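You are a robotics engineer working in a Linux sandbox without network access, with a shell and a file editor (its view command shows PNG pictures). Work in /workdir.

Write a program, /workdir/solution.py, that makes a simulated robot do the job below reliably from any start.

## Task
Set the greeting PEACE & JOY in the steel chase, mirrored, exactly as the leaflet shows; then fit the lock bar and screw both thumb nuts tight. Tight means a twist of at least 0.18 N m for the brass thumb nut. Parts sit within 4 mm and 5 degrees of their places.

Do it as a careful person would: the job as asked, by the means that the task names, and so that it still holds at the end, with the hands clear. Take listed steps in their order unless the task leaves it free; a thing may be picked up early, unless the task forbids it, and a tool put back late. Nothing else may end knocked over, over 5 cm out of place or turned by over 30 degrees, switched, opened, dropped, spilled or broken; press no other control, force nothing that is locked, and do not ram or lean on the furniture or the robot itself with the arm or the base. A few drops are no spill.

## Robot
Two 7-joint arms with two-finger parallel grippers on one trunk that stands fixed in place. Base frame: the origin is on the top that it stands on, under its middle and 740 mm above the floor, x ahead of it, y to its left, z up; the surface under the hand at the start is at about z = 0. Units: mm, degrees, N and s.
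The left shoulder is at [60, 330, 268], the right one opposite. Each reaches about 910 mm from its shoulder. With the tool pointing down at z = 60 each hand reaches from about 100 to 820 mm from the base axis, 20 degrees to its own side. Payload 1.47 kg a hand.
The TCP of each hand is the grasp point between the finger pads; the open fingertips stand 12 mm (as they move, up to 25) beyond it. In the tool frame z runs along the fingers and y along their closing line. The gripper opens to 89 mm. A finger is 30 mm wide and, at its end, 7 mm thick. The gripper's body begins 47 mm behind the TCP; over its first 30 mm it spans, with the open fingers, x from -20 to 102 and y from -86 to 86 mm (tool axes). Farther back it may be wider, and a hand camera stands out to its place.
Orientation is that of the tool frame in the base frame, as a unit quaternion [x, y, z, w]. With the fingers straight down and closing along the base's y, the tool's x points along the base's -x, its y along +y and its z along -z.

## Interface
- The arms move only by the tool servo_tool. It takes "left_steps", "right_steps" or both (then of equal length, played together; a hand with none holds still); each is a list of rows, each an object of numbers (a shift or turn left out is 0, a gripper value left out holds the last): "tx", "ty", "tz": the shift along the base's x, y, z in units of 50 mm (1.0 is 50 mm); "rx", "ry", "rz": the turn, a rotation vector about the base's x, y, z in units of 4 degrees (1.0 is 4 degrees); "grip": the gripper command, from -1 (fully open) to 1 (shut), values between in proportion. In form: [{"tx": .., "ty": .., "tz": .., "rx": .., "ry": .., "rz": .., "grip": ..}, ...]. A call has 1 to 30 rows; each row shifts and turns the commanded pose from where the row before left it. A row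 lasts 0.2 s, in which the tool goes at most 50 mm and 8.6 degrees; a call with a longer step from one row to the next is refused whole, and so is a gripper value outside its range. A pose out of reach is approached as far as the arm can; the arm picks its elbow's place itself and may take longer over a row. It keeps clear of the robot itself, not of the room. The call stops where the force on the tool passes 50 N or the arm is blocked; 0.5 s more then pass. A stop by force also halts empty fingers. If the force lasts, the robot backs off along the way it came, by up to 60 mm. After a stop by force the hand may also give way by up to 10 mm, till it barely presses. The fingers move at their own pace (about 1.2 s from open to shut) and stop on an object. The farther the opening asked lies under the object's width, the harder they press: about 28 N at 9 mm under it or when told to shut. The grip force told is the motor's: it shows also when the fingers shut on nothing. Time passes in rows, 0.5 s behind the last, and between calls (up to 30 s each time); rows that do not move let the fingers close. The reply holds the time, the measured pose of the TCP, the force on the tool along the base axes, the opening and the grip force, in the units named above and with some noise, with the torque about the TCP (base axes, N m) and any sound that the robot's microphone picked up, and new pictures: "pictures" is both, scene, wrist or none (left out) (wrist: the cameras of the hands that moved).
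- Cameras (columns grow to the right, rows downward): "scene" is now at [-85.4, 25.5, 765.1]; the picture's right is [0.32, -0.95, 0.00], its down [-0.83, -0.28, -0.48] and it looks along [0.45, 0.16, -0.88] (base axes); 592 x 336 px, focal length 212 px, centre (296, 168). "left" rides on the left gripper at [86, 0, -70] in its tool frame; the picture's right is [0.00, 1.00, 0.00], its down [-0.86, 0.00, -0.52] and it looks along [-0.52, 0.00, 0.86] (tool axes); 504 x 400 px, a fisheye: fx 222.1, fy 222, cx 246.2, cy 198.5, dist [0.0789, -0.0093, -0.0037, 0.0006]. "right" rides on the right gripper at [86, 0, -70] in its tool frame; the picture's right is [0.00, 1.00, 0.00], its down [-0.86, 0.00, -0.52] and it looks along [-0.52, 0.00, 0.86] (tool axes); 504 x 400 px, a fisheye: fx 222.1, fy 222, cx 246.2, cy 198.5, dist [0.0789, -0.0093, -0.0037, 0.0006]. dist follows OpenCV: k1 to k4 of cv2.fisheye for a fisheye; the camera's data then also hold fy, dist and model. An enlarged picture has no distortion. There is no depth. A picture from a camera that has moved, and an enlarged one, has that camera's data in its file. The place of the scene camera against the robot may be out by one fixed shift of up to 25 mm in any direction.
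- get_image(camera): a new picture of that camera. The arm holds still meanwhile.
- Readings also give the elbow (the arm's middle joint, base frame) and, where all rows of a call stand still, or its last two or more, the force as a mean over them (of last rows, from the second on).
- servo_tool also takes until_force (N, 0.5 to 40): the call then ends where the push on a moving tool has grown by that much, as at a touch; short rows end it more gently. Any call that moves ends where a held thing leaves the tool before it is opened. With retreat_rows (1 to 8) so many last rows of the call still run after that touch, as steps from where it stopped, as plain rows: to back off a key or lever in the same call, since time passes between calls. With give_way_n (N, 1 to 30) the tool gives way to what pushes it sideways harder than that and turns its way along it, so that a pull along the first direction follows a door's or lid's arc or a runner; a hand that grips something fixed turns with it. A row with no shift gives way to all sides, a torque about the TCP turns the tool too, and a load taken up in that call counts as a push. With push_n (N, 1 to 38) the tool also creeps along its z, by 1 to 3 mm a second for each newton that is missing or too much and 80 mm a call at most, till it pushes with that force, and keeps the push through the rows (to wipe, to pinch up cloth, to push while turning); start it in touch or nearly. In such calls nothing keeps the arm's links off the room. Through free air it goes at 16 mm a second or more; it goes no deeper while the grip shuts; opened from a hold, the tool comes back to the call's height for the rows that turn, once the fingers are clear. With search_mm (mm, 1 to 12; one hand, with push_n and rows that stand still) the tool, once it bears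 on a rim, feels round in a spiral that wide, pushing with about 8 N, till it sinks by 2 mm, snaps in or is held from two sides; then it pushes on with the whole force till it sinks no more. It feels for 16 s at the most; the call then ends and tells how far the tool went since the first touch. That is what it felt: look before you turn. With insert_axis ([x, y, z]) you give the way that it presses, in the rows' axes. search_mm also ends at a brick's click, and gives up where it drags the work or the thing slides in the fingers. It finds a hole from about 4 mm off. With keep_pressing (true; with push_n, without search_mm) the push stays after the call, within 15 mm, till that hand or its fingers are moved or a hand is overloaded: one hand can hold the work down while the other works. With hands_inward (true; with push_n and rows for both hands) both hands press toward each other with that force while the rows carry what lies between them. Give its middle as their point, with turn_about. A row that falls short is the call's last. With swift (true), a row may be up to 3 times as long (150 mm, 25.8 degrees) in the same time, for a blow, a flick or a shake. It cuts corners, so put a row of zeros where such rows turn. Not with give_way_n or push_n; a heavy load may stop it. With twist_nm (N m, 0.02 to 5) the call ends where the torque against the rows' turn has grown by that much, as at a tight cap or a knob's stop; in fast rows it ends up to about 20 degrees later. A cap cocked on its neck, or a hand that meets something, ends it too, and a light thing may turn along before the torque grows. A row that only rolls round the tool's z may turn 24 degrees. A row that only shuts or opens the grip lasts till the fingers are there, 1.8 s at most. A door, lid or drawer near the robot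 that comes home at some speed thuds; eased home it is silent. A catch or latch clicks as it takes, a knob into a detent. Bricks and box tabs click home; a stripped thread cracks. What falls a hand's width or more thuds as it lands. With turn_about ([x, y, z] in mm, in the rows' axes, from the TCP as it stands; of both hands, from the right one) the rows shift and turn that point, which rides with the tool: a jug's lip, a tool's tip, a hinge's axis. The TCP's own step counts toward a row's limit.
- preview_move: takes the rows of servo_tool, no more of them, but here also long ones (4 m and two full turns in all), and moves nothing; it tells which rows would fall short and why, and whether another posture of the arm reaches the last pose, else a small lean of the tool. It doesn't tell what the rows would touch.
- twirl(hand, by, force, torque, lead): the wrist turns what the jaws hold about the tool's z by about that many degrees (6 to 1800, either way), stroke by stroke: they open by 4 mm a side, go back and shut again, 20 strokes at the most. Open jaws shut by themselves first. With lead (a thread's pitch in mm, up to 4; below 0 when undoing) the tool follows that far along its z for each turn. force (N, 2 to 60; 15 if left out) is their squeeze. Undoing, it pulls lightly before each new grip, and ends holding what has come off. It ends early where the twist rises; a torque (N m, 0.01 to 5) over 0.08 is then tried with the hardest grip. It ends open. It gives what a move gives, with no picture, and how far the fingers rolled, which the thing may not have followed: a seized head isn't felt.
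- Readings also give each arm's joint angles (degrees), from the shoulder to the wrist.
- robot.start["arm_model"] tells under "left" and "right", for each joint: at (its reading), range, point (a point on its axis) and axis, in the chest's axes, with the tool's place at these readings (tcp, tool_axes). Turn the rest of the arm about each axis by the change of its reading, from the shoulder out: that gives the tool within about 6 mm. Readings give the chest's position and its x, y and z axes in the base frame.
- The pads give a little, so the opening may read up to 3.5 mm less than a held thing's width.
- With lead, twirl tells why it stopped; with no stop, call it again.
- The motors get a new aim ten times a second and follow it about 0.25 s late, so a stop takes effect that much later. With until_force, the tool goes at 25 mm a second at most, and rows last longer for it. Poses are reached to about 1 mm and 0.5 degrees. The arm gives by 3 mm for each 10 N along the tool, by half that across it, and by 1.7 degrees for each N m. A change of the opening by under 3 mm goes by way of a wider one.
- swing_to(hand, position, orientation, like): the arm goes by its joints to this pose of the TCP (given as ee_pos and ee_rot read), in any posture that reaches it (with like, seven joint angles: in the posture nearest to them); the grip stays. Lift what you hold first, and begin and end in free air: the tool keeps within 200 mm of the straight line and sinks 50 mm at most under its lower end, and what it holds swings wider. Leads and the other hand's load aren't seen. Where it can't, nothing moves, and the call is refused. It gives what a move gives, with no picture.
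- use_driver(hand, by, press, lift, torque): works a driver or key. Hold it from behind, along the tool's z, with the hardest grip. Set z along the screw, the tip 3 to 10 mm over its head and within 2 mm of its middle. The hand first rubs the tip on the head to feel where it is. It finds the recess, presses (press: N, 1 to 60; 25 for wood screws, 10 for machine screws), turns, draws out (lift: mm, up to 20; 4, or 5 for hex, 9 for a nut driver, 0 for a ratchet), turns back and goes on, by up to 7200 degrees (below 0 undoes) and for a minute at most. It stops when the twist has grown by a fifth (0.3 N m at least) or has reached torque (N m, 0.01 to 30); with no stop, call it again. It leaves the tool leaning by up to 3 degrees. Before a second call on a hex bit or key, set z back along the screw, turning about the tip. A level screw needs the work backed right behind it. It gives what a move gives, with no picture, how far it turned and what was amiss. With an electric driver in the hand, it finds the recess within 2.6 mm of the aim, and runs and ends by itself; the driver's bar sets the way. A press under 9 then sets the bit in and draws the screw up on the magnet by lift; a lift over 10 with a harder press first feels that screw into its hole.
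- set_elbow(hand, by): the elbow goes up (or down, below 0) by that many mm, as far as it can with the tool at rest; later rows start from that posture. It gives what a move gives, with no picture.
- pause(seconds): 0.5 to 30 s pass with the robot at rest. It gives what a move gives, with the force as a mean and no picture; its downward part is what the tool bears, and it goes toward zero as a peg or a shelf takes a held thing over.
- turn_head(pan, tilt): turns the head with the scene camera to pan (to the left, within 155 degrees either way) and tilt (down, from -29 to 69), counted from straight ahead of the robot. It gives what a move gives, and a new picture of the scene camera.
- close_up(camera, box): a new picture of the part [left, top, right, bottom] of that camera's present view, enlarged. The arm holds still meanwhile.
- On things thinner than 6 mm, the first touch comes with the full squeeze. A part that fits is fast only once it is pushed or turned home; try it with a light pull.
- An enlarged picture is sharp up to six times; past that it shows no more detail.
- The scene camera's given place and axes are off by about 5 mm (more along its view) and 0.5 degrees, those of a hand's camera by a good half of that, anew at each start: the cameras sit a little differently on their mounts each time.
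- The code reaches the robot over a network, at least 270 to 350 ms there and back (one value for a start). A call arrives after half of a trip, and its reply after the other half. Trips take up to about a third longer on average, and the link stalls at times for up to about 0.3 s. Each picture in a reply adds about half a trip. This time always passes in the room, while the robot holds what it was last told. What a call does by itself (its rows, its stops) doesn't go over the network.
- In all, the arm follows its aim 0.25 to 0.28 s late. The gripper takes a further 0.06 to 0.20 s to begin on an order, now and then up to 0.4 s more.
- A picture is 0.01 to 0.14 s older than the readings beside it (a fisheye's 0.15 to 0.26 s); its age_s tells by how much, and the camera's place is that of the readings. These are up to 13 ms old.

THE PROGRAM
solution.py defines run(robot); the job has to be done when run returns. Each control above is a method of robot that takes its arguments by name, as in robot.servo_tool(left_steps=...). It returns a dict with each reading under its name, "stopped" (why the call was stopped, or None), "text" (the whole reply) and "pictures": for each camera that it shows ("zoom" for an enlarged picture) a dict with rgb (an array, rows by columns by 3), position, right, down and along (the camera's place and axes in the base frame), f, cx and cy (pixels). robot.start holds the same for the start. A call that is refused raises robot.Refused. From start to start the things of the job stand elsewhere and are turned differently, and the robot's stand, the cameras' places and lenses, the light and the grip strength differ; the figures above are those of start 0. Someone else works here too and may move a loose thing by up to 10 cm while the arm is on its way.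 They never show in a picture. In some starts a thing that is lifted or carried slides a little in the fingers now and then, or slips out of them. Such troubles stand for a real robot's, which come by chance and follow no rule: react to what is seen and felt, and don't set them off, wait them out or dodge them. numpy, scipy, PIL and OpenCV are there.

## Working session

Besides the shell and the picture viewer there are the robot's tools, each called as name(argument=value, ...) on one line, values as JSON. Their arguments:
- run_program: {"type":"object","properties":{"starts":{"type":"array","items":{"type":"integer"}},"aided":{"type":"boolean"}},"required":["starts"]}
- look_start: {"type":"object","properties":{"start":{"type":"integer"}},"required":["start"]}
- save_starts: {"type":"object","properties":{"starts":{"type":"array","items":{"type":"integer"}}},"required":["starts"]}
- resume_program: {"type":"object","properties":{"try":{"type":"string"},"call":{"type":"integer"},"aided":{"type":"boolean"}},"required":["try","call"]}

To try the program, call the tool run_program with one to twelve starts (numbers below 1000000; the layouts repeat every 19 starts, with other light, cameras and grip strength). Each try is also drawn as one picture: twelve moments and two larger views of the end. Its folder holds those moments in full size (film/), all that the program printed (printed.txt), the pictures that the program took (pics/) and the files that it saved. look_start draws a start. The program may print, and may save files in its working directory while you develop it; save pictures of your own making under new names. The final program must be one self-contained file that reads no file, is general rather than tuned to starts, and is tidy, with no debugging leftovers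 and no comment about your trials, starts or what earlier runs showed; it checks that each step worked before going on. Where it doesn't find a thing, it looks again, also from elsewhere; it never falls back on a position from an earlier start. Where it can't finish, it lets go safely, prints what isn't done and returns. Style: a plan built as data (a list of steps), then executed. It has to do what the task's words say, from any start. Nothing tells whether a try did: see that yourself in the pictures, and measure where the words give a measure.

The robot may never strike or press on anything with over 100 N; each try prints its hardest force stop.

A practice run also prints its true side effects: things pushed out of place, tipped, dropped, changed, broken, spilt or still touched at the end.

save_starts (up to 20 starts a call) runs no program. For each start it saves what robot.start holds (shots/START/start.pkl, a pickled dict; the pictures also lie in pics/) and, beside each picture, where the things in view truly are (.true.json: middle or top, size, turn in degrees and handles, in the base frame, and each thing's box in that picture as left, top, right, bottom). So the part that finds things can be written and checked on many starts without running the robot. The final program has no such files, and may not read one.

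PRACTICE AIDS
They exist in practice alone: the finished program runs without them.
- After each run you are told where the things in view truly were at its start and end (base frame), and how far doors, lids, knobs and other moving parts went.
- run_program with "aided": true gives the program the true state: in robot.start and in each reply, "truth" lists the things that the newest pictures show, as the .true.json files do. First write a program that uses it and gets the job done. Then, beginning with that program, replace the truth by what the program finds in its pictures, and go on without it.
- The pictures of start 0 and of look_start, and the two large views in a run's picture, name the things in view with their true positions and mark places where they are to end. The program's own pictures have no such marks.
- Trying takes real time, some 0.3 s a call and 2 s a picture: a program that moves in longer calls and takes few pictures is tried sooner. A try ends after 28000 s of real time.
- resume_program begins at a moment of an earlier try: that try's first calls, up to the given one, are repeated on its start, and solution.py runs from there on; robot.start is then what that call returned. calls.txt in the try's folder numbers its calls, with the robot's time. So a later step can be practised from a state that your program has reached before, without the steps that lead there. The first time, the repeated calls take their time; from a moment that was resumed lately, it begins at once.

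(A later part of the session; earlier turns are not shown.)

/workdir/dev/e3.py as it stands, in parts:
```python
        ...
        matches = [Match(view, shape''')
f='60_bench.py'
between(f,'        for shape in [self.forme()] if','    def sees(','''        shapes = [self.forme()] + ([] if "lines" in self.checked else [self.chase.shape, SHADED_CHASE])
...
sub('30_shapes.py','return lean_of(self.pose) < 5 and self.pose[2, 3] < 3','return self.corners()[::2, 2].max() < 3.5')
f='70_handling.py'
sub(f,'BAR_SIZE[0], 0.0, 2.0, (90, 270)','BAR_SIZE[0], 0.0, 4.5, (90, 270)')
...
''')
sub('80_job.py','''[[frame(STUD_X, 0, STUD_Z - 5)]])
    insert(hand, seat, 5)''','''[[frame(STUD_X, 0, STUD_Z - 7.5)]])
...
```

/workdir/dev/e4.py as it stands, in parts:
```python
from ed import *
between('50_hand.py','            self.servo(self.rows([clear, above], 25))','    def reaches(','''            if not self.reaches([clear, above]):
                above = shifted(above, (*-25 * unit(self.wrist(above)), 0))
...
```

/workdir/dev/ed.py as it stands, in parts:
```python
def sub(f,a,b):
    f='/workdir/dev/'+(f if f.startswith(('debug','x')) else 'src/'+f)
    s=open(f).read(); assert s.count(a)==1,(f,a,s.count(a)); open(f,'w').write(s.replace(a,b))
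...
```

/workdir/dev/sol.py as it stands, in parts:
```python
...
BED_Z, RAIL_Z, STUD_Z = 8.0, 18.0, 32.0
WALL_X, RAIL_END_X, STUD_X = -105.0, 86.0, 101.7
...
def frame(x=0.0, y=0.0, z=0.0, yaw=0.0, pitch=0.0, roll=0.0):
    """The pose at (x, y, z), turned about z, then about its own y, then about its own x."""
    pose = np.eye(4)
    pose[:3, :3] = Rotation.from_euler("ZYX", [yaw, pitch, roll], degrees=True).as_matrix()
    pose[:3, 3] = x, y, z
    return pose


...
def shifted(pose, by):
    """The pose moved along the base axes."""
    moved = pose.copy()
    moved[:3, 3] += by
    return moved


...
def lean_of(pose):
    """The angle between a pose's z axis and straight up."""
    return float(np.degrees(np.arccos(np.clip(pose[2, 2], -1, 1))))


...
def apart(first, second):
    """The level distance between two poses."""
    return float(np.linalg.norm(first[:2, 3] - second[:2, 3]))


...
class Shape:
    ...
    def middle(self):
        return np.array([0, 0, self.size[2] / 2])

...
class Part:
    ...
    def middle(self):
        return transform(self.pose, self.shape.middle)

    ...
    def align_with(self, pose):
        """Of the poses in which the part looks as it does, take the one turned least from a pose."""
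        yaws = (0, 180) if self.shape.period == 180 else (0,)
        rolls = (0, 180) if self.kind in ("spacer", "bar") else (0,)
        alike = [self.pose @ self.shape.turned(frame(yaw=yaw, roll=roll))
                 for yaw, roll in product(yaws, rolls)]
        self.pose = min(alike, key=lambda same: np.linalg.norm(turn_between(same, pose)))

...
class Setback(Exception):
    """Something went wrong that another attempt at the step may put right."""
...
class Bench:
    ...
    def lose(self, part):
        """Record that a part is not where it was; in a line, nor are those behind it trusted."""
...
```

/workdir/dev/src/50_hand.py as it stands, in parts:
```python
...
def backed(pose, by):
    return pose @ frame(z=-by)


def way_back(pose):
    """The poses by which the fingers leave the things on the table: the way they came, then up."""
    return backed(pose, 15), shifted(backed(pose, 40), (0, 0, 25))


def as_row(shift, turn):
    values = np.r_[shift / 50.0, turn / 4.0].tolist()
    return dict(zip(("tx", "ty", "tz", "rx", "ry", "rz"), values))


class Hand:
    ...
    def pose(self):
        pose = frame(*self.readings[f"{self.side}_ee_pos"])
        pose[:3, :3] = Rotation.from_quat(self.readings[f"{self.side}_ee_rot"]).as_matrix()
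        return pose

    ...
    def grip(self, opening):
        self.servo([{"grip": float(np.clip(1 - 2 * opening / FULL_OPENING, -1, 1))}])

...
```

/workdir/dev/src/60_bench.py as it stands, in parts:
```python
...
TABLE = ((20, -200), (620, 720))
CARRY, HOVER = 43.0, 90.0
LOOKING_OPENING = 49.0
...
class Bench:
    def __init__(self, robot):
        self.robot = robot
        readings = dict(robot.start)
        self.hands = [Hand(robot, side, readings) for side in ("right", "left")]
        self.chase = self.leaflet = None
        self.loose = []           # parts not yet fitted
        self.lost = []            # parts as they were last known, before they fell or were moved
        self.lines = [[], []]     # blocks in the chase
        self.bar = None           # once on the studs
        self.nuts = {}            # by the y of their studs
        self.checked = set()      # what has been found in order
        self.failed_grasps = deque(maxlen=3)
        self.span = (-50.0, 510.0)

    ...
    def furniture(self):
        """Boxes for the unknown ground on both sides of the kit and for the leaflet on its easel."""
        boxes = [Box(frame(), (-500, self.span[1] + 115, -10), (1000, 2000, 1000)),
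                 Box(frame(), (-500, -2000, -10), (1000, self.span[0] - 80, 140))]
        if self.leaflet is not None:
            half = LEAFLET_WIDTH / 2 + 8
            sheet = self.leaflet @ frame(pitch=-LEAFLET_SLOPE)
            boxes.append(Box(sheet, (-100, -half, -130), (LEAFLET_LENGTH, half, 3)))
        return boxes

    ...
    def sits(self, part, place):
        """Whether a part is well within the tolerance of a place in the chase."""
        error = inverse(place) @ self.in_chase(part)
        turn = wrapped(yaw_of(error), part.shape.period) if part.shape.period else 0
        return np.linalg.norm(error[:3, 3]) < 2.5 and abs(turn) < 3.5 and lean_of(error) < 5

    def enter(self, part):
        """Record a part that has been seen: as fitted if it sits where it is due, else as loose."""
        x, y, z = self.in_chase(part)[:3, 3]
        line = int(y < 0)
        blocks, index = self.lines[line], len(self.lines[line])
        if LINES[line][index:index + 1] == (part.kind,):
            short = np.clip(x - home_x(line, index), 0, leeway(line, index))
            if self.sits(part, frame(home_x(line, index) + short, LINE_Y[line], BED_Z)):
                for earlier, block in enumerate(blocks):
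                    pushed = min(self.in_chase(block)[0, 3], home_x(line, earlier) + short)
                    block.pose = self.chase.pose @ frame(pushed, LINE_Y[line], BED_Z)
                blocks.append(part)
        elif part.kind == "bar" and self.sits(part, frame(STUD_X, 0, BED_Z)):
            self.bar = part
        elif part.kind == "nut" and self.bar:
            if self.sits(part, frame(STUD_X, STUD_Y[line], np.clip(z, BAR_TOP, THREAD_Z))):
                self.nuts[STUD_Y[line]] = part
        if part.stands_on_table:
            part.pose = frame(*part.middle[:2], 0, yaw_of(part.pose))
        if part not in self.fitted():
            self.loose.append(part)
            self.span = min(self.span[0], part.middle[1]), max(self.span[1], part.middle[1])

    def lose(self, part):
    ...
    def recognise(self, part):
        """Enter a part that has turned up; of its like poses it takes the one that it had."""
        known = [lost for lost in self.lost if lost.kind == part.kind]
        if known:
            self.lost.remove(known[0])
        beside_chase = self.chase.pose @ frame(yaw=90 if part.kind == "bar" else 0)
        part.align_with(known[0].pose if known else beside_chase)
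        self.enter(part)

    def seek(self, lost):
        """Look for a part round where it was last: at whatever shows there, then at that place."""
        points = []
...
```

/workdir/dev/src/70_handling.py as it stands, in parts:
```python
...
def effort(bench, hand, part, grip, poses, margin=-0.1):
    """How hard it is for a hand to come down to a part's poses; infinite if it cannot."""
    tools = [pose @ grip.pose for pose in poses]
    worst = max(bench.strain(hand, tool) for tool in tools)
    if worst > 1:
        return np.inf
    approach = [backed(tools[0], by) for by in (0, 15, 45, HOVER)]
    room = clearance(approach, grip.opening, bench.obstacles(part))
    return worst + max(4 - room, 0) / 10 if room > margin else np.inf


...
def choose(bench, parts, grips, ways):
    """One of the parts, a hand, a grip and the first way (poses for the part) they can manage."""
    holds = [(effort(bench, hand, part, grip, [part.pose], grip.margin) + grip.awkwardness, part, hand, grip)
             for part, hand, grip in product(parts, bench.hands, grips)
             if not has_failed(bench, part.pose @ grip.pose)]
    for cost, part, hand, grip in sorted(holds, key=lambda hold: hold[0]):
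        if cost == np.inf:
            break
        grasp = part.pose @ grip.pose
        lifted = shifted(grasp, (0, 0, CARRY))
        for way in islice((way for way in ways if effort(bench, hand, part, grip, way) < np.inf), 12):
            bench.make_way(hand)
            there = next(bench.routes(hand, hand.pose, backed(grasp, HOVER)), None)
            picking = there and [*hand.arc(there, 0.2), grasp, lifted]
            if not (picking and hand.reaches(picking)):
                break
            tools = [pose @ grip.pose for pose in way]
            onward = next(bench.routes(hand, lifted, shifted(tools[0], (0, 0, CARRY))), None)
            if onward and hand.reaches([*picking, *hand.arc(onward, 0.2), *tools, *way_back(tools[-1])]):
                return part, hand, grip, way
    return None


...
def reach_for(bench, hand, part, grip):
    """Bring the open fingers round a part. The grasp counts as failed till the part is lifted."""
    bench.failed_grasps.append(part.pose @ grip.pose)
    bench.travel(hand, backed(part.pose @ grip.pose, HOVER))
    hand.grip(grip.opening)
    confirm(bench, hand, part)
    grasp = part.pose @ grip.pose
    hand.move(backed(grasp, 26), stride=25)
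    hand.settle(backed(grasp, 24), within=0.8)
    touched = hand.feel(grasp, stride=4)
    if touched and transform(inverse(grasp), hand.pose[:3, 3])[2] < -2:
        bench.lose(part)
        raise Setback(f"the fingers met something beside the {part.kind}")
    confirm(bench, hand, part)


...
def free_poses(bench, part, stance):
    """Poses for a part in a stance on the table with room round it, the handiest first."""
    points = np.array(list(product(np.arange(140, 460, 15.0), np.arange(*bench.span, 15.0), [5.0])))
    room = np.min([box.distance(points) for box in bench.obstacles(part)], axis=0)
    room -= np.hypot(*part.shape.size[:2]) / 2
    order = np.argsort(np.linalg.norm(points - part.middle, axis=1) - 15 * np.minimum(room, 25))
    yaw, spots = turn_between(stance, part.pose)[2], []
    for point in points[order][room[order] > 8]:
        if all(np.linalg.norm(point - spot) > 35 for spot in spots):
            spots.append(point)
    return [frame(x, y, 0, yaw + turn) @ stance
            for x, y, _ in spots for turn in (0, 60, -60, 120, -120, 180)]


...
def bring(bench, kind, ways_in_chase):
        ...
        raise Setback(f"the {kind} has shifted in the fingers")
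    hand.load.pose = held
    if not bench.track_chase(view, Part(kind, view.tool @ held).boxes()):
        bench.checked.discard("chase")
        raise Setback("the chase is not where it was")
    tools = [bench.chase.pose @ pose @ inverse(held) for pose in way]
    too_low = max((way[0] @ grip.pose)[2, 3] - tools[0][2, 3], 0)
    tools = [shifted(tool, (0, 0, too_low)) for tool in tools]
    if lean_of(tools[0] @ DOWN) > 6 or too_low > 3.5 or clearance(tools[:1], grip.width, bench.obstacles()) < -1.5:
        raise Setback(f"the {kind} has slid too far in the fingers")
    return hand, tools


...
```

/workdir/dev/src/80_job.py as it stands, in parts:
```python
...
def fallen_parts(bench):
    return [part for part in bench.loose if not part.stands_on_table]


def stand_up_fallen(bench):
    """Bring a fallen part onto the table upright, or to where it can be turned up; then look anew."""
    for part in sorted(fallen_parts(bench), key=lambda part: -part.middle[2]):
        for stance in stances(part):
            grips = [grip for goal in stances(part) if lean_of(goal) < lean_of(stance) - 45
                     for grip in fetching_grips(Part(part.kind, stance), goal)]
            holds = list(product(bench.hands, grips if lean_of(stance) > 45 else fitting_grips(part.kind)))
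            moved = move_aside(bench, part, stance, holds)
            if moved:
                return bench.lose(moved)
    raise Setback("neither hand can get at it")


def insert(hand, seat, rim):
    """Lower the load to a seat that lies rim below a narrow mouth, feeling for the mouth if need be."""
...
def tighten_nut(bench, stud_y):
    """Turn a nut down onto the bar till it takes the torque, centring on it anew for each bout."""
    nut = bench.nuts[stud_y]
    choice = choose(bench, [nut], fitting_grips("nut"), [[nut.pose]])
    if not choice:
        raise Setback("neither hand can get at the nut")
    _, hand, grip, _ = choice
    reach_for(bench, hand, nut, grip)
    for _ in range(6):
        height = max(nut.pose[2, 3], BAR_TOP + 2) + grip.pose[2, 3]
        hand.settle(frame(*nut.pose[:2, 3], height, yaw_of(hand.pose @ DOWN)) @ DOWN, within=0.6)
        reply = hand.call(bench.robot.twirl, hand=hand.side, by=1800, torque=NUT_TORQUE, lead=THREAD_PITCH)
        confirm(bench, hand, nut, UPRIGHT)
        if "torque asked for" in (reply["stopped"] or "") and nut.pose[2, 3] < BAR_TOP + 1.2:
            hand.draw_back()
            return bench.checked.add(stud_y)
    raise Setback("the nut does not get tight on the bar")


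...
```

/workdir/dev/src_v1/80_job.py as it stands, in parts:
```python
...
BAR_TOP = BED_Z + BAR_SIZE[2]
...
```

```bash
cd /workdir/dev && cat ed.py build.sh debug.py x2.py; ls -d ../runs/* 2>/dev/null | tail -5; ls ..
```

```text
def sub(f,a,b):
    f='/workdir/dev/'+(f if f.startswith(('debug','x')) else 'src/'+f)
    s=open(f).read(); assert s.count(a)==1,(f,a,s.count(a)); open(f,'w').write(s.replace(a,b))
def between(f,a,b,new):
    p='/workdir/dev/src/'+f; s=open(p).read(); i=s.index(a); j=s.index(b,i) if b else len(s)
    open(p,'w').write(s[:i]+new+s[j:])
#!/bin/bash
# -n: only dev/sol.py ; -f: final (no logging) ; default: with logging
cd /workdir/dev; cat src/*.py > sol.py; python3 -c "import sol" || exit 1
case "$1" in -n) ;; -f) cp sol.py ../solution.py;; *) cat sol.py debug.py $1 > ../solution.py;; esac


# ==== development logging ====
import pickle as _pk, builtins as _bi, time as _tm, traceback as _tb
np.set_printoptions(suppress=True, linewidth=200, precision=1)
_S = {'f': None, 'views': [], 'n': 0, 'bench': None, 't0': _tm.time()}
import warnings as _w; _w.simplefilter('ignore', UserWarning)
def _log(*a):
    if _S['f']: _bi.print(*a, file=_S['f'], flush=True)
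def _p(T, tool=False):
    e = Rotation.from_matrix((T @ DOWN if tool else T)[:3, :3]).as_euler('ZYX', degrees=True)
    return '(%.1f %.1f %.1f|%.1f %.1f %.1f)' % (*T[:3, 3], *e)
def print(*a):
    if not _S.get('quiet') or 'one:' in a[0]: _bi.print('#%d' % _S['n'], *[str(x)[:130] for x in a])
    _log('PRINT', *a)
class _Rob:
    def __init__(s, r): s.r = r; s.start = r.start; s.Refused = r.Refused
    def __getattr__(s, name):
        def f(**k):
            if _S['n'] > _S.get('cap', 1600) or _tm.time() - _S['t0'] > _S.get('secs', 2700): raise SystemExit('capped')
            try: rep = getattr(s.r, name)(**k)
            except s.Refused as e:
                _S['n'] += 1; _log('#%d' % _S['n'], name, 'REFUSED', e); raise
            _S['n'] += 1
            h = k.get('hand') or k.get('camera') or ('left' if 'left_steps' in k else 'right')
            extra = [l for l in rep['text'].split('\n') if not l.startswith(('left_', 'right_', 'time', 'chest', 'head pan', 'stops so far', 'left joints', 'right joints'))]
            opts = {a: (len(b) if a.endswith('steps') else b) for a, b in k.items() if a not in ('box', 'hand', 'camera')}
            if name == 'close_up':
                _S['truth'] = rep.get('truth'); return rep
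            if name == 'preview_move':
                if 'fall short' in rep['text']: _log('#%d' % _S['n'], '  preview', opts, ' '.join(extra)[:260])
                return rep
            if h + '_ee_pos' in rep:
                T = frame(*rep[h + '_ee_pos']); T[:3, :3] = Rotation.from_quat(rep[h + '_ee_rot']).as_matrix()
                b = _S['bench']; hd = [x for x in b.hands if x.side == h][0]
                rel = 'load ' + _p(inverse(b.chase.pose) @ T @ hd.load.pose) if hd.load else ''
                who = [fr.name for fr in _tb.extract_stack()[:-1] if fr.name not in ('call', 'servo', 'w')][-2:]
                _log('#%d' % _S['n'], 't%.0f' % rep['time'], h[0].upper(), '.'.join(who), list(opts.values()), _p(T, True), rel, 'w', rep[h + '_gripper_width'], 'F', rep[h + '_ft_force'],
                     'J3 %.0f' % rep[h + '_joint angles'][2], 'EY %.0f' % rep[h + '_elbow'][1], 'STOP ' + str(rep['stopped']).split('; the commanded')[0].replace('the force on the tool changed by as much as was asked','touch') if rep['stopped'] else '', ' | '.join(e for e in extra if str(rep['stopped']) not in e))
            return rep
        return f
_look = Hand.look
def _look2(self, box):
    v = _look(self, box); v.n = _S['n']
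    _S['views'].append(dict(n=v.n, truth=_S.get('truth'), side=self.side, tool=v.tool, opening=v.opening, f=v.focal, c=v.centre, mount=v.mount, load=self.load and (self.load.kind, self.load.pose.copy()),
        chase=_S['bench'].chase and _S['bench'].chase.pose, fitted=[(p.kind, p.pose) for p in _S['bench'].fitted()], loose=[(p.kind, p.pose) for p in _S['bench'].loose],
        jpg=cv2.imencode('.jpg', v.rgb.astype(np.uint8), [cv2.IMWRITE_JPEG_QUALITY, 97, cv2.IMWRITE_JPEG_SAMPLING_FACTOR, cv2.IMWRITE_JPEG_SAMPLING_FACTOR_444])[1]))
    return v
Hand.look = _look2
_fit = fit
def fit(views, shape, pose, *a, **k):
    r = _fit(views, shape, pose, *a, **k)
    who = _tb.extract_stack()[-2].name
    if _S['f'] and views and not who.startswith(('find_', '<', 'best_fit', 'resting')):
        _log('   v%d' % views[0].n, who, [n for n, s in SHAPES.items() if s is shape], _p(r[0]), 'd', _p(inverse(pose) @ r[0]), 'a %.2f' % r[1],
             'in chase ' + _p(inverse(_S['bench'].chase.pose) @ r[0]) if _S['bench'].chase and r[0][2, 3] > 5 else '')
    return r
_fit_held = fit_held
def fit_held(view, load):
    r = _fit_held(view, load)
    _log('   v%d' % view.n, 'fit_held', load.kind, 'd', _p(inverse(load.pose) @ r[0]), 'a %.2f' % r[1])
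    return r
_find_fallen = find_fallen
def find_fallen(views, kind, point, boxes):
    r = _find_fallen(views, kind, point, boxes)
    _S['views'][-1]['fallen'] = dict(ns=[v.n for v in views], kind=kind, point=point, boxes=[(b.pose, b.low, b.high) for b in boxes], result=r)
    _log('   FALLEN', [v.n for v in views], kind, point, r is not None and (_p(r), 'lean %.0f' % lean_of(r), 'in chase', _p(inverse(_S['bench'].chase.pose) @ r)))
    return r
_carry_out = carry_out
def carry_out(bench, step):
    _S['bench'] = bench; _log('==', step.title, 'cpu %.0f' % _tm.process_time())
    return _carry_out(bench, step)
_run = run
def run(robot):
    _S['f'] = open('out.txt', 'w')
    try: _run(_Rob(robot))
    except SystemExit: _bi.print('capped')
    finally: _pk.dump(_S['views'], open('views.pkl', 'wb'))

# inject drops while carrying
_S['quiet'] = True
_rng = np.random.default_rng()
_bring, _pick, _servo = bring, pick, Hand.servo
_D = dict(due=None, last=None)
def bring(bench, kind, ways):
    key = (kind, len(bench.fitted()))
    _D['arm'] = _D['last'] != key; _D['last'] = key
    try: return _bring(bench, kind, ways)
    finally: _D['arm'] = False; _D['due'] = None
def pick(bench, hand, part, grip):
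    _pick(bench, hand, part, grip)
    if _D.get('arm'): _D['due'] = True; _D['arm'] = False
def _servo2(self, rows, **k):
    if _D['due'] and self.load and not k and (len(rows) < 6 or _rng.random() < 0.75):
        _D['due'] = None
        cut = int(len(rows) * _rng.random() ** 0.6)
        g = float(1 - 2 * (self.load_width + 3) / FULL_OPENING)
        rows = [dict(r) for r in rows[:cut + 1]]
        rows[max(0, cut - _rng.integers(4))]['grip'] = g
        _servo(self, rows + [{}, {}])
        _log('INJECTED DROP', self.load.kind)
        self.readings[f"{self.side}_gripper_width"] = 0.0
        return 'the held thing left the tool'
    return _servo(self, rows, **k)
Hand.servo = _servo2
../runs/014_start16
../runs/014_start17
../runs/014_start18
../runs/014_start9
../runs/015_start17
dev
pics
runs
shots
solution.py
start0
```

```bash
cd /workdir/dev && cat src/30_shapes.py src/40_vision.py
```

```text
# ---------------------------------------------------------------------------------------------
# Shapes: the edges by which a thing shows in a picture
# ---------------------------------------------------------------------------------------------

# How a thing's colour (red, green, blue) differs from what lies around it.
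YELLOWER, DARKER, REDDER, UNLIKE = (1, 0, -1), (-1, 0, 0), (0, -1, 0), (0, 0, 0)
BEVEL = 0.8


def edge(start, end, face, other_face, contrast, spacing, bevel=0.0):
    """Samples of one edge, as rows of point, tangent, its two faces' normals, contrast and bevel."""
    start, end = np.array(start, float), np.array(end, float)
    count = int(round(np.linalg.norm(end - start) / spacing))
    points = start + ((np.arange(count) + 0.5) / max(count, 1))[:, None] * (end - start)
    rest = np.r_[unit(end - start), face, other_face, contrast, bevel]
    return np.c_[points, np.tile(rest, (count, 1))]


def prism(outline, low, high, contrast, spacing, bevel=0.0):
    """The edges of an anticlockwise outline raised from low (None: only its top) to high."""
    outline = np.array(outline, float)
    following = np.roll(outline, -1, axis=0)
    sides = np.c_[unit(following - outline)[:, ::-1] * (1, -1), np.zeros(len(outline))]
    edges = []
    for start, end, side, before in zip(outline, following, sides, np.roll(sides, 1, axis=0)):
        under = (0, 0, -1) + 0.01 * side if low is None else side
        edges.append(edge([*start, high], [*end, high], (0, 0, 1), under, contrast, spacing, bevel))
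        if low is not None:
            edges.append(edge([*start, low], [*end, low], (0, 0, -1), side, contrast, spacing, bevel))
        if bevel:
            edges.append(edge([*start, low], [*start, high], side, before, contrast, spacing, bevel))
    return np.vstack(edges)


def rectangle(x_low, y_low, x_high, y_high):
    return [(x_low, y_low), (x_high, y_low), (x_high, y_high), (x_low, y_high)]


def circle(radius, y=0.0, corners=16):
    angles = np.arange(corners) * 2 * np.pi / corners
    return np.c_[np.cos(angles), np.sin(angles)] * radius / np.cos(np.pi / corners) + (0, y)


def glyph_outlines(kind):
    return [np.array([corner.split(",") for corner in text.split()], float) / 10
            for text in GLYPHS[kind]]


@dataclass(eq=False)
class Shape:
    edges: np.ndarray
    size: tuple       # along x, y and z
    solids: list      # boxes that fill it
    face: float       # height of the face by which it is found from above
    period: float     # the turn after which it looks the same; 0 if it is round

    @property
    def middle(self):
        return np.array([0, 0, self.size[2] / 2])

    @property
    def core(self):
        """The middle of what can be gripped: a block without its glyph, a nut's head."""
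        return (self.solids[0].low + self.solids[0].high) / 2

    def plain(self):
        """The shape without its glyph or holes."""
        return replace(self, edges=self.edges[self.edges[:, -1] > 0])

    def turned(self, turn):
        """A turn made about the core, as a pose in the shape's own frame."""
        return frame(*self.core) @ turn @ frame(*-self.core)

    def seen_from(self, eye):
        """Points, tangents, outward directions and contrasts of the edges that the eye sees.

        These are the outline and, on a thing with no colour of its own, the creases within it.
        """
        points, tangents, face, other_face, contrast, bevel = np.split(
            self.edges, (3, 6, 9, 12, 15), axis=1)
        sight, outward = unit(eye - points), unit(face + other_face)
        shows, other_shows = (sight * face).sum(1) > 0, (sight * other_face).sum(1) > 0
        outline = shows != other_shows
        keep = outline | (shows & bevel.any(1) & ~contrast.any(1))
        for solid in self.solids:
            keep &= ~solid.hides(eye, points, -1.0)
        grazed = unit(outward - sight * (outward * sight).sum(1, keepdims=True))
        points = points + bevel * outline[:, None] * (grazed - outward)
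        return points[keep], tangents[keep], outward[keep], contrast[keep]


def slab(width, length, height, contrast):
    """The edges and the solid of a slightly bevelled block."""
    x, y = width / 2 - 0.2, length / 2 - 0.2
    edges = prism(rectangle(-x, -y, x, y), 0.2, height - 0.25, contrast, 2.0, BEVEL)
    return edges, [Box(frame(), (-x, -y, 0), (x, y, height))]


def block_shape(kind):
    width = WIDTHS[kind]
    if kind == "spacer":
        edges, solids = slab(width, BLOCK_LENGTH, BLOCK_HEIGHT, UNLIKE)
        return Shape(edges, (width, BLOCK_LENGTH, BLOCK_HEIGHT), solids, BLOCK_HEIGHT, 180)
    edges, solids = slab(width, BLOCK_LENGTH, BLOCK_HEIGHT, YELLOWER)
    ink = REDDER if kind == "star" else DARKER
    relief = [prism(line, BLOCK_HEIGHT, GLYPH_TOP, ink, 1.8) for line in glyph_outlines(kind)]
    return Shape(np.vstack([edges, *relief]), (width, BLOCK_LENGTH, GLYPH_TOP), solids,
                 (BLOCK_HEIGHT + GLYPH_TOP) / 2, 180 if kind in ("O", "star") else 360)


def bar_shape():
    edges, solids = slab(*BAR_SIZE, UNLIKE)
    holes = [prism(circle(4.1, y), None, BAR_SIZE[2], UNLIKE, 1.5) for y in STUD_Y]
    top = edges[edges[:, 2] > BAR_SIZE[2] - 0.7]
    return Shape(np.vstack([top, *holes]), BAR_SIZE, solids, BAR_SIZE[2], 180)


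def nut_shape():
    head = prism(circle(12.7, corners=40), 12.2, 23.7, YELLOWER, 2.0, BEVEL)
    neck = prism(circle(7.8, corners=28), 0.2, 11.0, YELLOWER, 2.0, BEVEL)
    solids = [Box(frame(yaw=yaw), (-12.6, -5, 11.5), (12.6, 5, 24)) for yaw in range(0, 180, 30)]
    bore = prism(circle(3.4), None, 23.7, DARKER, 1.3)
    return Shape(np.vstack([head, bore, neck[neck[:, 2] < 10.9]]), NUT_SIZE, solids, 23.7, 0)


def chase_shape(contrast=DARKER):
    wall, end = WALL_X, RAIL_END_X
    half = [(-123, -64), (end, -64), (end, -47), (wall, -47), (wall, -10), (end, -10)]
    rails = prism(half + [(x, -y) for x, y in half[::-1]], BED_Z + 0.4, RAIL_Z - 0.5, contrast, 4.0)
    flush_with_bed = (rails[:, 2] < BED_Z + 1) & ((rails[:, 0] < -122) | (abs(rails[:, 1]) > 63))
    tag = prism(rectangle(-119, -58.3, -109, -36.3), None, RAIL_Z, YELLOWER, 1.5)
    solids = [Box(frame(), (-123, -64, 0), (123, 64, BED_Z)),
              Box(frame(), (-123, -64, 0), (wall, 64, RAIL_Z))]
    solids += [Box(frame(), (wall, low, 0), (end, high, RAIL_Z))
               for low, high in ((-64, -47), (-10, 10), (47, 64))]
    solids += [Box(frame(STUD_X, y), (-3, -3, 0), (3, 3, STUD_Z)) for y in STUD_Y]
    return Shape(np.vstack([rails[~flush_with_bed], tag]), (246, 128, STUD_Z), solids, RAIL_Z, 360)


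def fingers_shape(opening):
    """The outline of both fingertips as the hand's own camera sees it, in the tool frame."""
    tip, inner, edges = fingertip(opening) - 1.8, opening / 2, []
    for side in (1, -1):
        pad, back = side * inner, side * (inner + 7.25)
        for start, end, face, other_face in (
                ((13, pad, tip), (-12, pad, tip), (0, -side, 0), (0, 0, 1)),
                ((-14.5, pad, tip - 3), (-14.5, pad, tip - 28), (0, -side, 0), (-1, 0, 0)),
                ((15.5, back, tip), (15.5, back, tip - 12), (1, 0, 0), (0, side, 0)),
                ((15.5, back - side, tip), (15.5, back - 4 * side, tip), (1, 0, 0), (0, 0, 1))):
            edges.append(edge(start, end, face, other_face, DARKER, 0.7))
    return Shape(np.vstack(edges), (), [], 0, 360)


SHAPES = {kind: block_shape(kind) for kind in WIDTHS}
SHAPES.update(bar=bar_shape(), nut=nut_shape(), chase=chase_shape())
SHADED_CHASE = chase_shape(UNLIKE)   # in a shadow the bed may be darker than the rails


@dataclass(eq=False)
class Part:
    kind: str
    pose: np.ndarray

    @property
    def shape(self):
        return SHAPES[self.kind]

    @property
    def middle(self):
        return transform(self.pose, self.shape.middle)

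    @property
    def stands_on_table(self):
        return self.corners()[::2, 2].max() < 3.5

    def align_with(self, pose):
        """Of the poses in which the part looks as it does, take the one turned least from a pose."""
        yaws = (0, 180) if self.shape.period == 180 else (0,)
        rolls = (0, 180) if self.kind in ("spacer", "bar") else (0,)
        alike = [self.pose @ self.shape.turned(frame(yaw=yaw, roll=roll))
                 for yaw, roll in product(yaws, rolls)]
        self.pose = min(alike, key=lambda same: np.linalg.norm(turn_between(same, pose)))

    def boxes(self):
        return [solid.at(self.pose) for solid in self.shape.solids]

    def corners(self):
        x, y, z = self.shape.size
        return transform(self.pose, list(product((-x / 2, x / 2), (-y / 2, y / 2), (0, z))))


# ---------------------------------------------------------------------------------------------
# Vision: measuring poses by fitting edges
# ---------------------------------------------------------------------------------------------

CAMERA_AT = (86.0, 0.0, -70.0)
CAMERA_AXES = frame(pitch=-31.11) @ frame(yaw=90)

# The ways in which a fit may move a thing: rows of shift and turn in the base's axes.
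FREE = np.eye(6)
LEVEL, UPRIGHT = FREE[[0, 1, 5]], FREE[[0, 1, 2, 5]]


def tool_behind(picture):
    """The tool's pose according to a hand camera's data."""
    axes = np.array([picture["right"], picture["down"], picture["along"]]).T
    tool = frame(*picture["position"])
    tool[:3, :3] = Rotation.from_matrix(axes @ CAMERA_AXES[:3, :3].T).as_matrix()
    return tool @ inverse(frame(*CAMERA_AT))


class View:
    """An enlarged picture of a hand camera, with the tool's pose at that moment.

    mount is that hand's correction of its camera's place; all its views share it.
    """

    def __init__(self, picture, tool, opening, mount):
        self.rgb = np.asarray(picture["rgb"], np.float32)
        self.focal, self.centre = picture["f"], np.array([picture["cx"], picture["cy"]])
        self.tool, self.opening, self.mount = tool, opening, mount
        self.fingers = [box.at(self.tool) for box in finger_boxes(opening)]

    def camera(self):
        return self.tool @ shifted(nudge(self.mount), CAMERA_AT) @ CAMERA_AXES

    def project(self, points):
        local = transform(inverse(self.camera()), points)
        return self.centre + self.focal * local[..., :2] / np.maximum(local[..., 2:], 1.0)

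    def shows(self, points, hiders):
        """Which points lie inside the picture and behind none of the boxes."""
        pixels, eye = self.project(points), self.camera()[:3, 3]
        shown = ((pixels > 3) & (pixels < np.array(self.rgb.shape[1::-1]) - 4)).all(axis=-1)
        for box in hiders:
            shown[shown] = ~box.hides(eye, points[shown], 0.8)
        return shown

    def colours(self, pixels, blur=0.0):
        image = cv2.GaussianBlur(self.rgb, (0, 0), blur) if blur > 0.4 else self.rgb
        return cv2.remap(image, pixels.astype(np.float32), None, cv2.INTER_LINEAR,
                         borderMode=cv2.BORDER_REPLICATE)

    def balanced(self, colours):
        """Colours as shares of the grey that fills most of the picture."""
        return (colours + 4) / (np.median(self.rgb[::8, ::8].reshape(-1, 3), axis=0) + 4)

    def scale(self, point):
        """Pixels to the millimetre at a point."""
        return self.focal / max(transform(inverse(self.camera()), point)[2], 50.0)


class Match:
    """Where a view shows the edges of a shape, within reach (mm) of where a pose puts them."""

    def __init__(self, view, shape, pose, reach, hiders):
        eye = transform(inverse(pose), view.camera()[:3, 3])
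        points, tangents, outward, contrast = shape.seen_from(eye)
        shown = view.shows(transform(pose, points), hiders)
        shown &= contrast.any(1) | (transform(pose, points)[:, 2] > 7)   # grey is lost in its own shadow
        self.view, self.points = view, points[shown]
        self.is_telling = shown.sum() > np.clip(0.1 * len(shown), 15, 60)
        self.scale = view.scale(pose[:3, 3])
        self.normals = self.found = np.zeros((0, 2))
        self.strength = np.zeros(0)
        if shown.any():
            pixels = view.project(transform(pose, self.points))
            along = unit(view.project(transform(pose, self.points + tangents[shown])) - pixels)
            outside = view.project(transform(pose, self.points + outward[shown])) - pixels
            normals = along[:, ::-1] * (1, -1)
            self.normals = normals * np.sign((normals * outside).sum(1))[:, None]
            self.search(pixels, along, contrast[shown], max(reach * self.scale, 2.5))

    def search(self, pixels, along, contrast, reach):
        offsets = np.arange(-round(2 * reach) - 5, round(2 * reach) + 6) / 2
        lines = pixels[:, None] + offsets[:, None] * self.normals[:, None]
        profile = np.mean([self.view.colours(lines + k * along[:, None]) for k in (-1, 0, 1)], 0)
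        drop = -2 * gaussian_filter1d(profile, 1.6, axis=1, order=1)
        response = np.where(contrast.any(1)[:, None], (drop * contrast[:, None]).sum(2),
                            np.linalg.norm(drop, axis=2) / np.sqrt(3))
        liked = np.exp(-0.5 * (offsets / reach) ** 2)
        best, rows = (response * liked)[:, 5:-5].argmax(1) + 5, np.arange(len(pixels))
        before, peak, after = (response[rows, best + k] for k in (-1, 0, 1))
        bend = np.minimum(before - 2 * peak + after, -1e-6)
        offset = offsets[best] + 0.25 * np.clip((before - after) / bend, -2, 2)
        self.found = pixels + offset[:, None] * self.normals
        self.strength = np.clip(peak / (0.02 * profile.mean() + 0.5), 0, 1)

    def misses(self, pose):
        """How many pixels each edge point lies from the edge found for it."""
        pixels = self.view.project(transform(pose, self.points))
        return ((pixels - self.found) * self.normals).sum(1)

    def weights(self, pose, reach):
        spread = max(0.35 * reach * self.scale, 0.6)
        return self.strength / (1 + (self.misses(pose) / spread) ** 2)

    def hits(self, pose):
        return self.strength * (abs(self.misses(pose)) < max(0.9, 0.4 * self.scale))


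def improvement(misses, weights, count, stiffness, strain=0.0):
    """One weighted Gauss-Newton step for count unknowns, each held back by a spring."""
    now = misses(np.zeros(count))
    slopes = np.column_stack([(misses(step) - now) / 0.01 for step in 0.01 * np.eye(count)])
    normal = slopes.T @ (slopes * weights[:, None]) + np.eye(count) * stiffness
    return -np.linalg.solve(normal, slopes.T @ (weights * now) + stiffness * strain)


def fit(views, shape, pose, freedoms=LEVEL, reaches=(3, 2, 1.2, 1.2), hiders=()):
    """The pose that best puts a shape's edges on those seen, and the share of edges that agree."""

    def changed(step):
        middle = transform(pose, shape.middle)
        return shifted(nudge(step @ freedoms) @ shifted(pose, -middle), middle)

    def misses(step):
        trial = changed(step)
        return np.concatenate([match.misses(trial) for match in matches])

    if not shape.period:
        spin = np.r_[0, 0, 0, pose[:3, 2]]
        freedoms = freedoms - np.outer(freedoms @ spin, spin)
    for reach in reaches:
        matches = [Match(view, shape, pose, reach, [*view.fingers, *hiders]) for view in views]
        matches = [match for match in matches if match.is_telling]
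        if not matches:
            return pose, 0.0
        views = [match.view for match in matches]
        for _ in range(2):
            weights = np.concatenate([match.weights(pose, reach) for match in matches])
            pose = changed(improvement(misses, weights, len(freedoms), 0.3))
    return pose, float(np.concatenate([match.hits(pose) for match in matches]).mean())


def fit_held(view, load):
    """The pose in the tool frame of a part that may have slid or swung between the pads.

    Of fits that agree about equally well, the one with the smallest change is believed.
    """
    freedoms = np.kron(np.eye(2), view.tool[:3, :3].T)[[0, 1, 2, 4, 5]]
    pinch, gripped = view.tool @ frame(z=fingertip(view.opening) - 5), view.tool @ load.pose
    best_score, best = -np.inf, None
    for z, x, pitch in product((0, 4), (0, 4, -4, 8, -8), (0, 4, -4, 9, -9, 15, -15)):
        guess = pinch @ frame(x, 0, z, pitch=pitch) @ inverse(pinch) @ gripped
        pose, agreement = fit([view], load.shape, guess, freedoms)
        change = np.r_[pose[:3, 3] - gripped[:3, 3], turn_between(gripped, pose)]
        score = agreement - 0.01 * np.linalg.norm(change)
        if score > best_score:
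            best_score, best = score, (inverse(view.tool) @ pose, agreement)
        if score > 0.8:
            break
    return best


def calibrate(finger_view, chase_views=(), chase=None):
    """Correct a camera's mount till its fingers and the chase show where they are; True if so."""
    mount, fingers = finger_view.mount, fingers_shape(finger_view.opening)
    chase = frame() if chase is None else chase

    def poses(step):
        return [finger_view.tool] + [chase @ frame(*step[6:8], 0, step[8])] * len(chase_views)

    def misses(step):
        mount[:] += step[:6]
        result = np.concatenate([match.misses(pose) for match, pose in zip(matches, poses(step))])
        mount[:] -= step[:6]
        return result

    turn_stiffness = 30.0 if chase_views else 1e5
    stiffness = np.repeat([0.3, turn_stiffness, 0.3], 3)
    for reach in (3, 2, 1.2, 1.2) if chase_views else (8, 6, 4, 2, 1):
        matches = [Match(finger_view, fingers, finger_view.tool, reach, ())]
        matches += [Match(view, SHAPES["chase"], chase, reach, view.fingers) for view in chase_views]
        for _ in range(2):
            weights = [match.weights(pose, reach) for match, pose in zip(matches, poses(np.zeros(9)))]
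            weights[0] = weights[0] * 0.3
            step = improvement(misses, np.concatenate(weights), 9, stiffness, np.r_[mount, 0, 0, 0])
            mount[:] += step[:6]
            chase = chase @ frame(*step[6:8], 0, step[8])
    return matches[0].hits(finger_view.tool).mean() > 0.7
```

```bash
cd /workdir/dev && cat > e1.py <<'EOF'
from ed import *
# 1. tolerances
sub('60_bench.py', """        return np.linalg.norm(error[:3, 3]) < 2.5 and abs(turn) < 3.5 and lean_of(error) < 5
""", """        return apart(error, frame()) < 3.0 and abs(error[2, 3]) < 4.5 and abs(turn) < 3.5 and lean_of(error) < 5
""")
sub('60_bench.py', """            self.bar = part
        elif""", """            self.bar, part.pose = part, self.chase.pose @ frame(STUD_X, 0, BED_Z)
        elif""")
sub('80_job.py', "nut.pose[2, 3] < BAR_TOP + 1.2", "nut.pose[2, 3] < BAR_TOP + 2")
# 2. hover, fence
sub('50_hand.py', """def way_back(pose):
    \"\"\"The poses by which the fingers leave the things on the table: the way they came, then up.\"\"\"
    return backed(pose, 15), shifted(backed(pose, 40), (0, 0, 25))
""", """def way_back(pose):
    \"\"\"The poses by which the fingers leave the things on the table: the way they came, then up.\"\"\"
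    return backed(pose, 15), shifted(backed(pose, 30), (0, 0, 35))


def hover(grasp):
    \"\"\"The pose from which a hand takes its last look before it comes down to a grasp.\"\"\"
    return shifted(backed(grasp, 30), (0, 0, 60))
""")
sub('60_bench.py', "CARRY, HOVER = 43.0, 90.0", "CARRY = 43.0")
sub('70_handling.py', "approach = [backed(tools[0], by) for by in (0, 15, 45, HOVER)]", "approach = [tools[0], backed(tools[0], 26), *way_back(tools[0]), hover(tools[0])]")
sub('70_handling.py', "backed(grasp, HOVER)", "hover(grasp)")
sub('70_handling.py', "backed(part.pose @ grip.pose, HOVER)", "hover(part.pose @ grip.pose)")
sub('60_bench.py', "self.span = (-50.0, 510.0)", "self.span = (-130.0, 625.0)   # the kit's share of the bench, along y")
sub('60_bench.py', "self.span[1] + 115", "self.span[1]")
sub('60_bench.py', "self.span[0] - 80", "self.span[0]")
sub('60_bench.py', """            self.span = min(self.span[0], part.middle[1]), max(self.span[1], part.middle[1])
""", "")
sub('60_bench.py', """        part.align_with(known[0].pose if known else beside_chase)
        self.enter(part)
""", """        part.align_with(known[0].pose if known else beside_chase)
        self.enter(part)
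        right, left = (50, 75) if known else (80, 130)   # the kit was laid out with room round it
        self.span = min(self.span[0], part.middle[1] - right), max(self.span[1], part.middle[1] + left)
""")
sub('70_handling.py', """    points = np.array(list(product(np.arange(140, 460, 15.0), np.arange(*bench.span, 15.0), [5.0])))
""", """    xs, ys = np.arange(140, 460, 15.0), np.arange(bench.span[0] + 80, bench.span[1] - 115, 15.0)
    points = np.array(list(product(xs, ys, [5.0])))
""")
sub('70_handling.py', "too_low > 3.5", "too_low > 4")
EOF
python3 e1.py && grep -n "HOVER" src/*.py; ./build.sh; cat x3.py | head -60; grep -n "PRINT" ../runs/014_start17/out.txt | head -5;  grep -n "PRINT" ../runs/014_start18/out.txt | head -15
```

```text
import re
def run(robot):
    bench=Bench(robot); hand=bench.hands[1]
    def test(hand,g):
        way=next(bench.routes(hand,hand.pose,backed(g,HOVER)),None)
        if not way: return 'noway'
        t=robot.preview_move(**{hand.side+'_steps':hand.rows([*hand.arc(way,.2),g,shifted(g,(0,0,CARRY))],np.inf,np.inf)})['text']
        if 'fall short' not in t: return 'ok'
        m=re.search(r'fall short: row ([\d, ]+) \(row \d+: (.*?); short by ([\d.]+)',t)
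        return '%s%d:%s'%(m[2].split()[-1][:4],m[1].count(',')+1,m[3][:-2]) if m else '?'
    part=Part('Y',frame(129,400,0,-98))
    for g in fetching_grips(part,frame()):
        T=part.pose@g.pose
        for h in bench.hands:
            if bench.strain(h,T)<1.1: _bi.print(h.side,_p(T,True),'strain %.2f spin %.0f'%(bench.strain(h,T),h.polar(T)[3]),test(h,T))
    for r in (90,110):
      for lean in (-30,45,60):
        out=[]
        for off in (-50,-35,-15,15,35,50):
            T=frame(*hand.base,16,45)@frame(r,0,0,off)@(frame(pitch=lean) if lean>0 else frame(yaw=180,pitch=lean))@DOWN@frame(z=-24)
            out.append(test(hand,T))
        _bi.print(r,lean,out)
130:PRINT set A as block 4 of line 1: the A is not where it should be
394:PRINT set Y as block 3 of line 2: neither hand can bring the Y to its place
402:PRINT set Y as block 3 of line 2: neither hand can bring the Y to its place
410:PRINT set Y as block 3 of line 2: neither hand can bring the Y to its place
418:PRINT set Y as block 3 of line 2: neither hand can bring the Y to its place
456:PRINT fit the lock bar: the bar does not sit in its place
458:PRINT stand up what has fallen: neither hand can get at it
460:PRINT stand up what has fallen: neither hand can get at it
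462:PRINT stand up what has fallen: neither hand can get at it
464:PRINT stand up what has fallen: neither hand can get at it
466:PRINT stand up what has fallen: neither hand can get at it
468:PRINT stand up what has fallen: neither hand can get at it
470:PRINT stand up what has fallen: neither hand can get at it
472:PRINT stand up what has fallen: neither hand can get at it
474:PRINT stand up what has fallen: neither hand can get at it
476:PRINT stand up what has fallen: neither hand can get at it
482:PRINT Not done: stand up what has fallen; fit the lock bar; put the upper thumb nut on its stud; screw the upper thumb nut tight; put the lower thumb nut on its stud; screw the lower thumb nut tight; check the locked forme
```

```bash
cd /workdir/dev && cat > e1.py <<'EOF'
from ed import *
sub('80_job.py', """                return bench.lose(moved)
    raise Setback("neither hand can get at it")
""", """                return bench.lose(moved)
    for part in fallen_parts(bench):
        bench.lose(part)
    raise Setback("neither hand can get at it")
""")
EOF
python3 e1.py && ./build.sh
```

```text
(no output)
```

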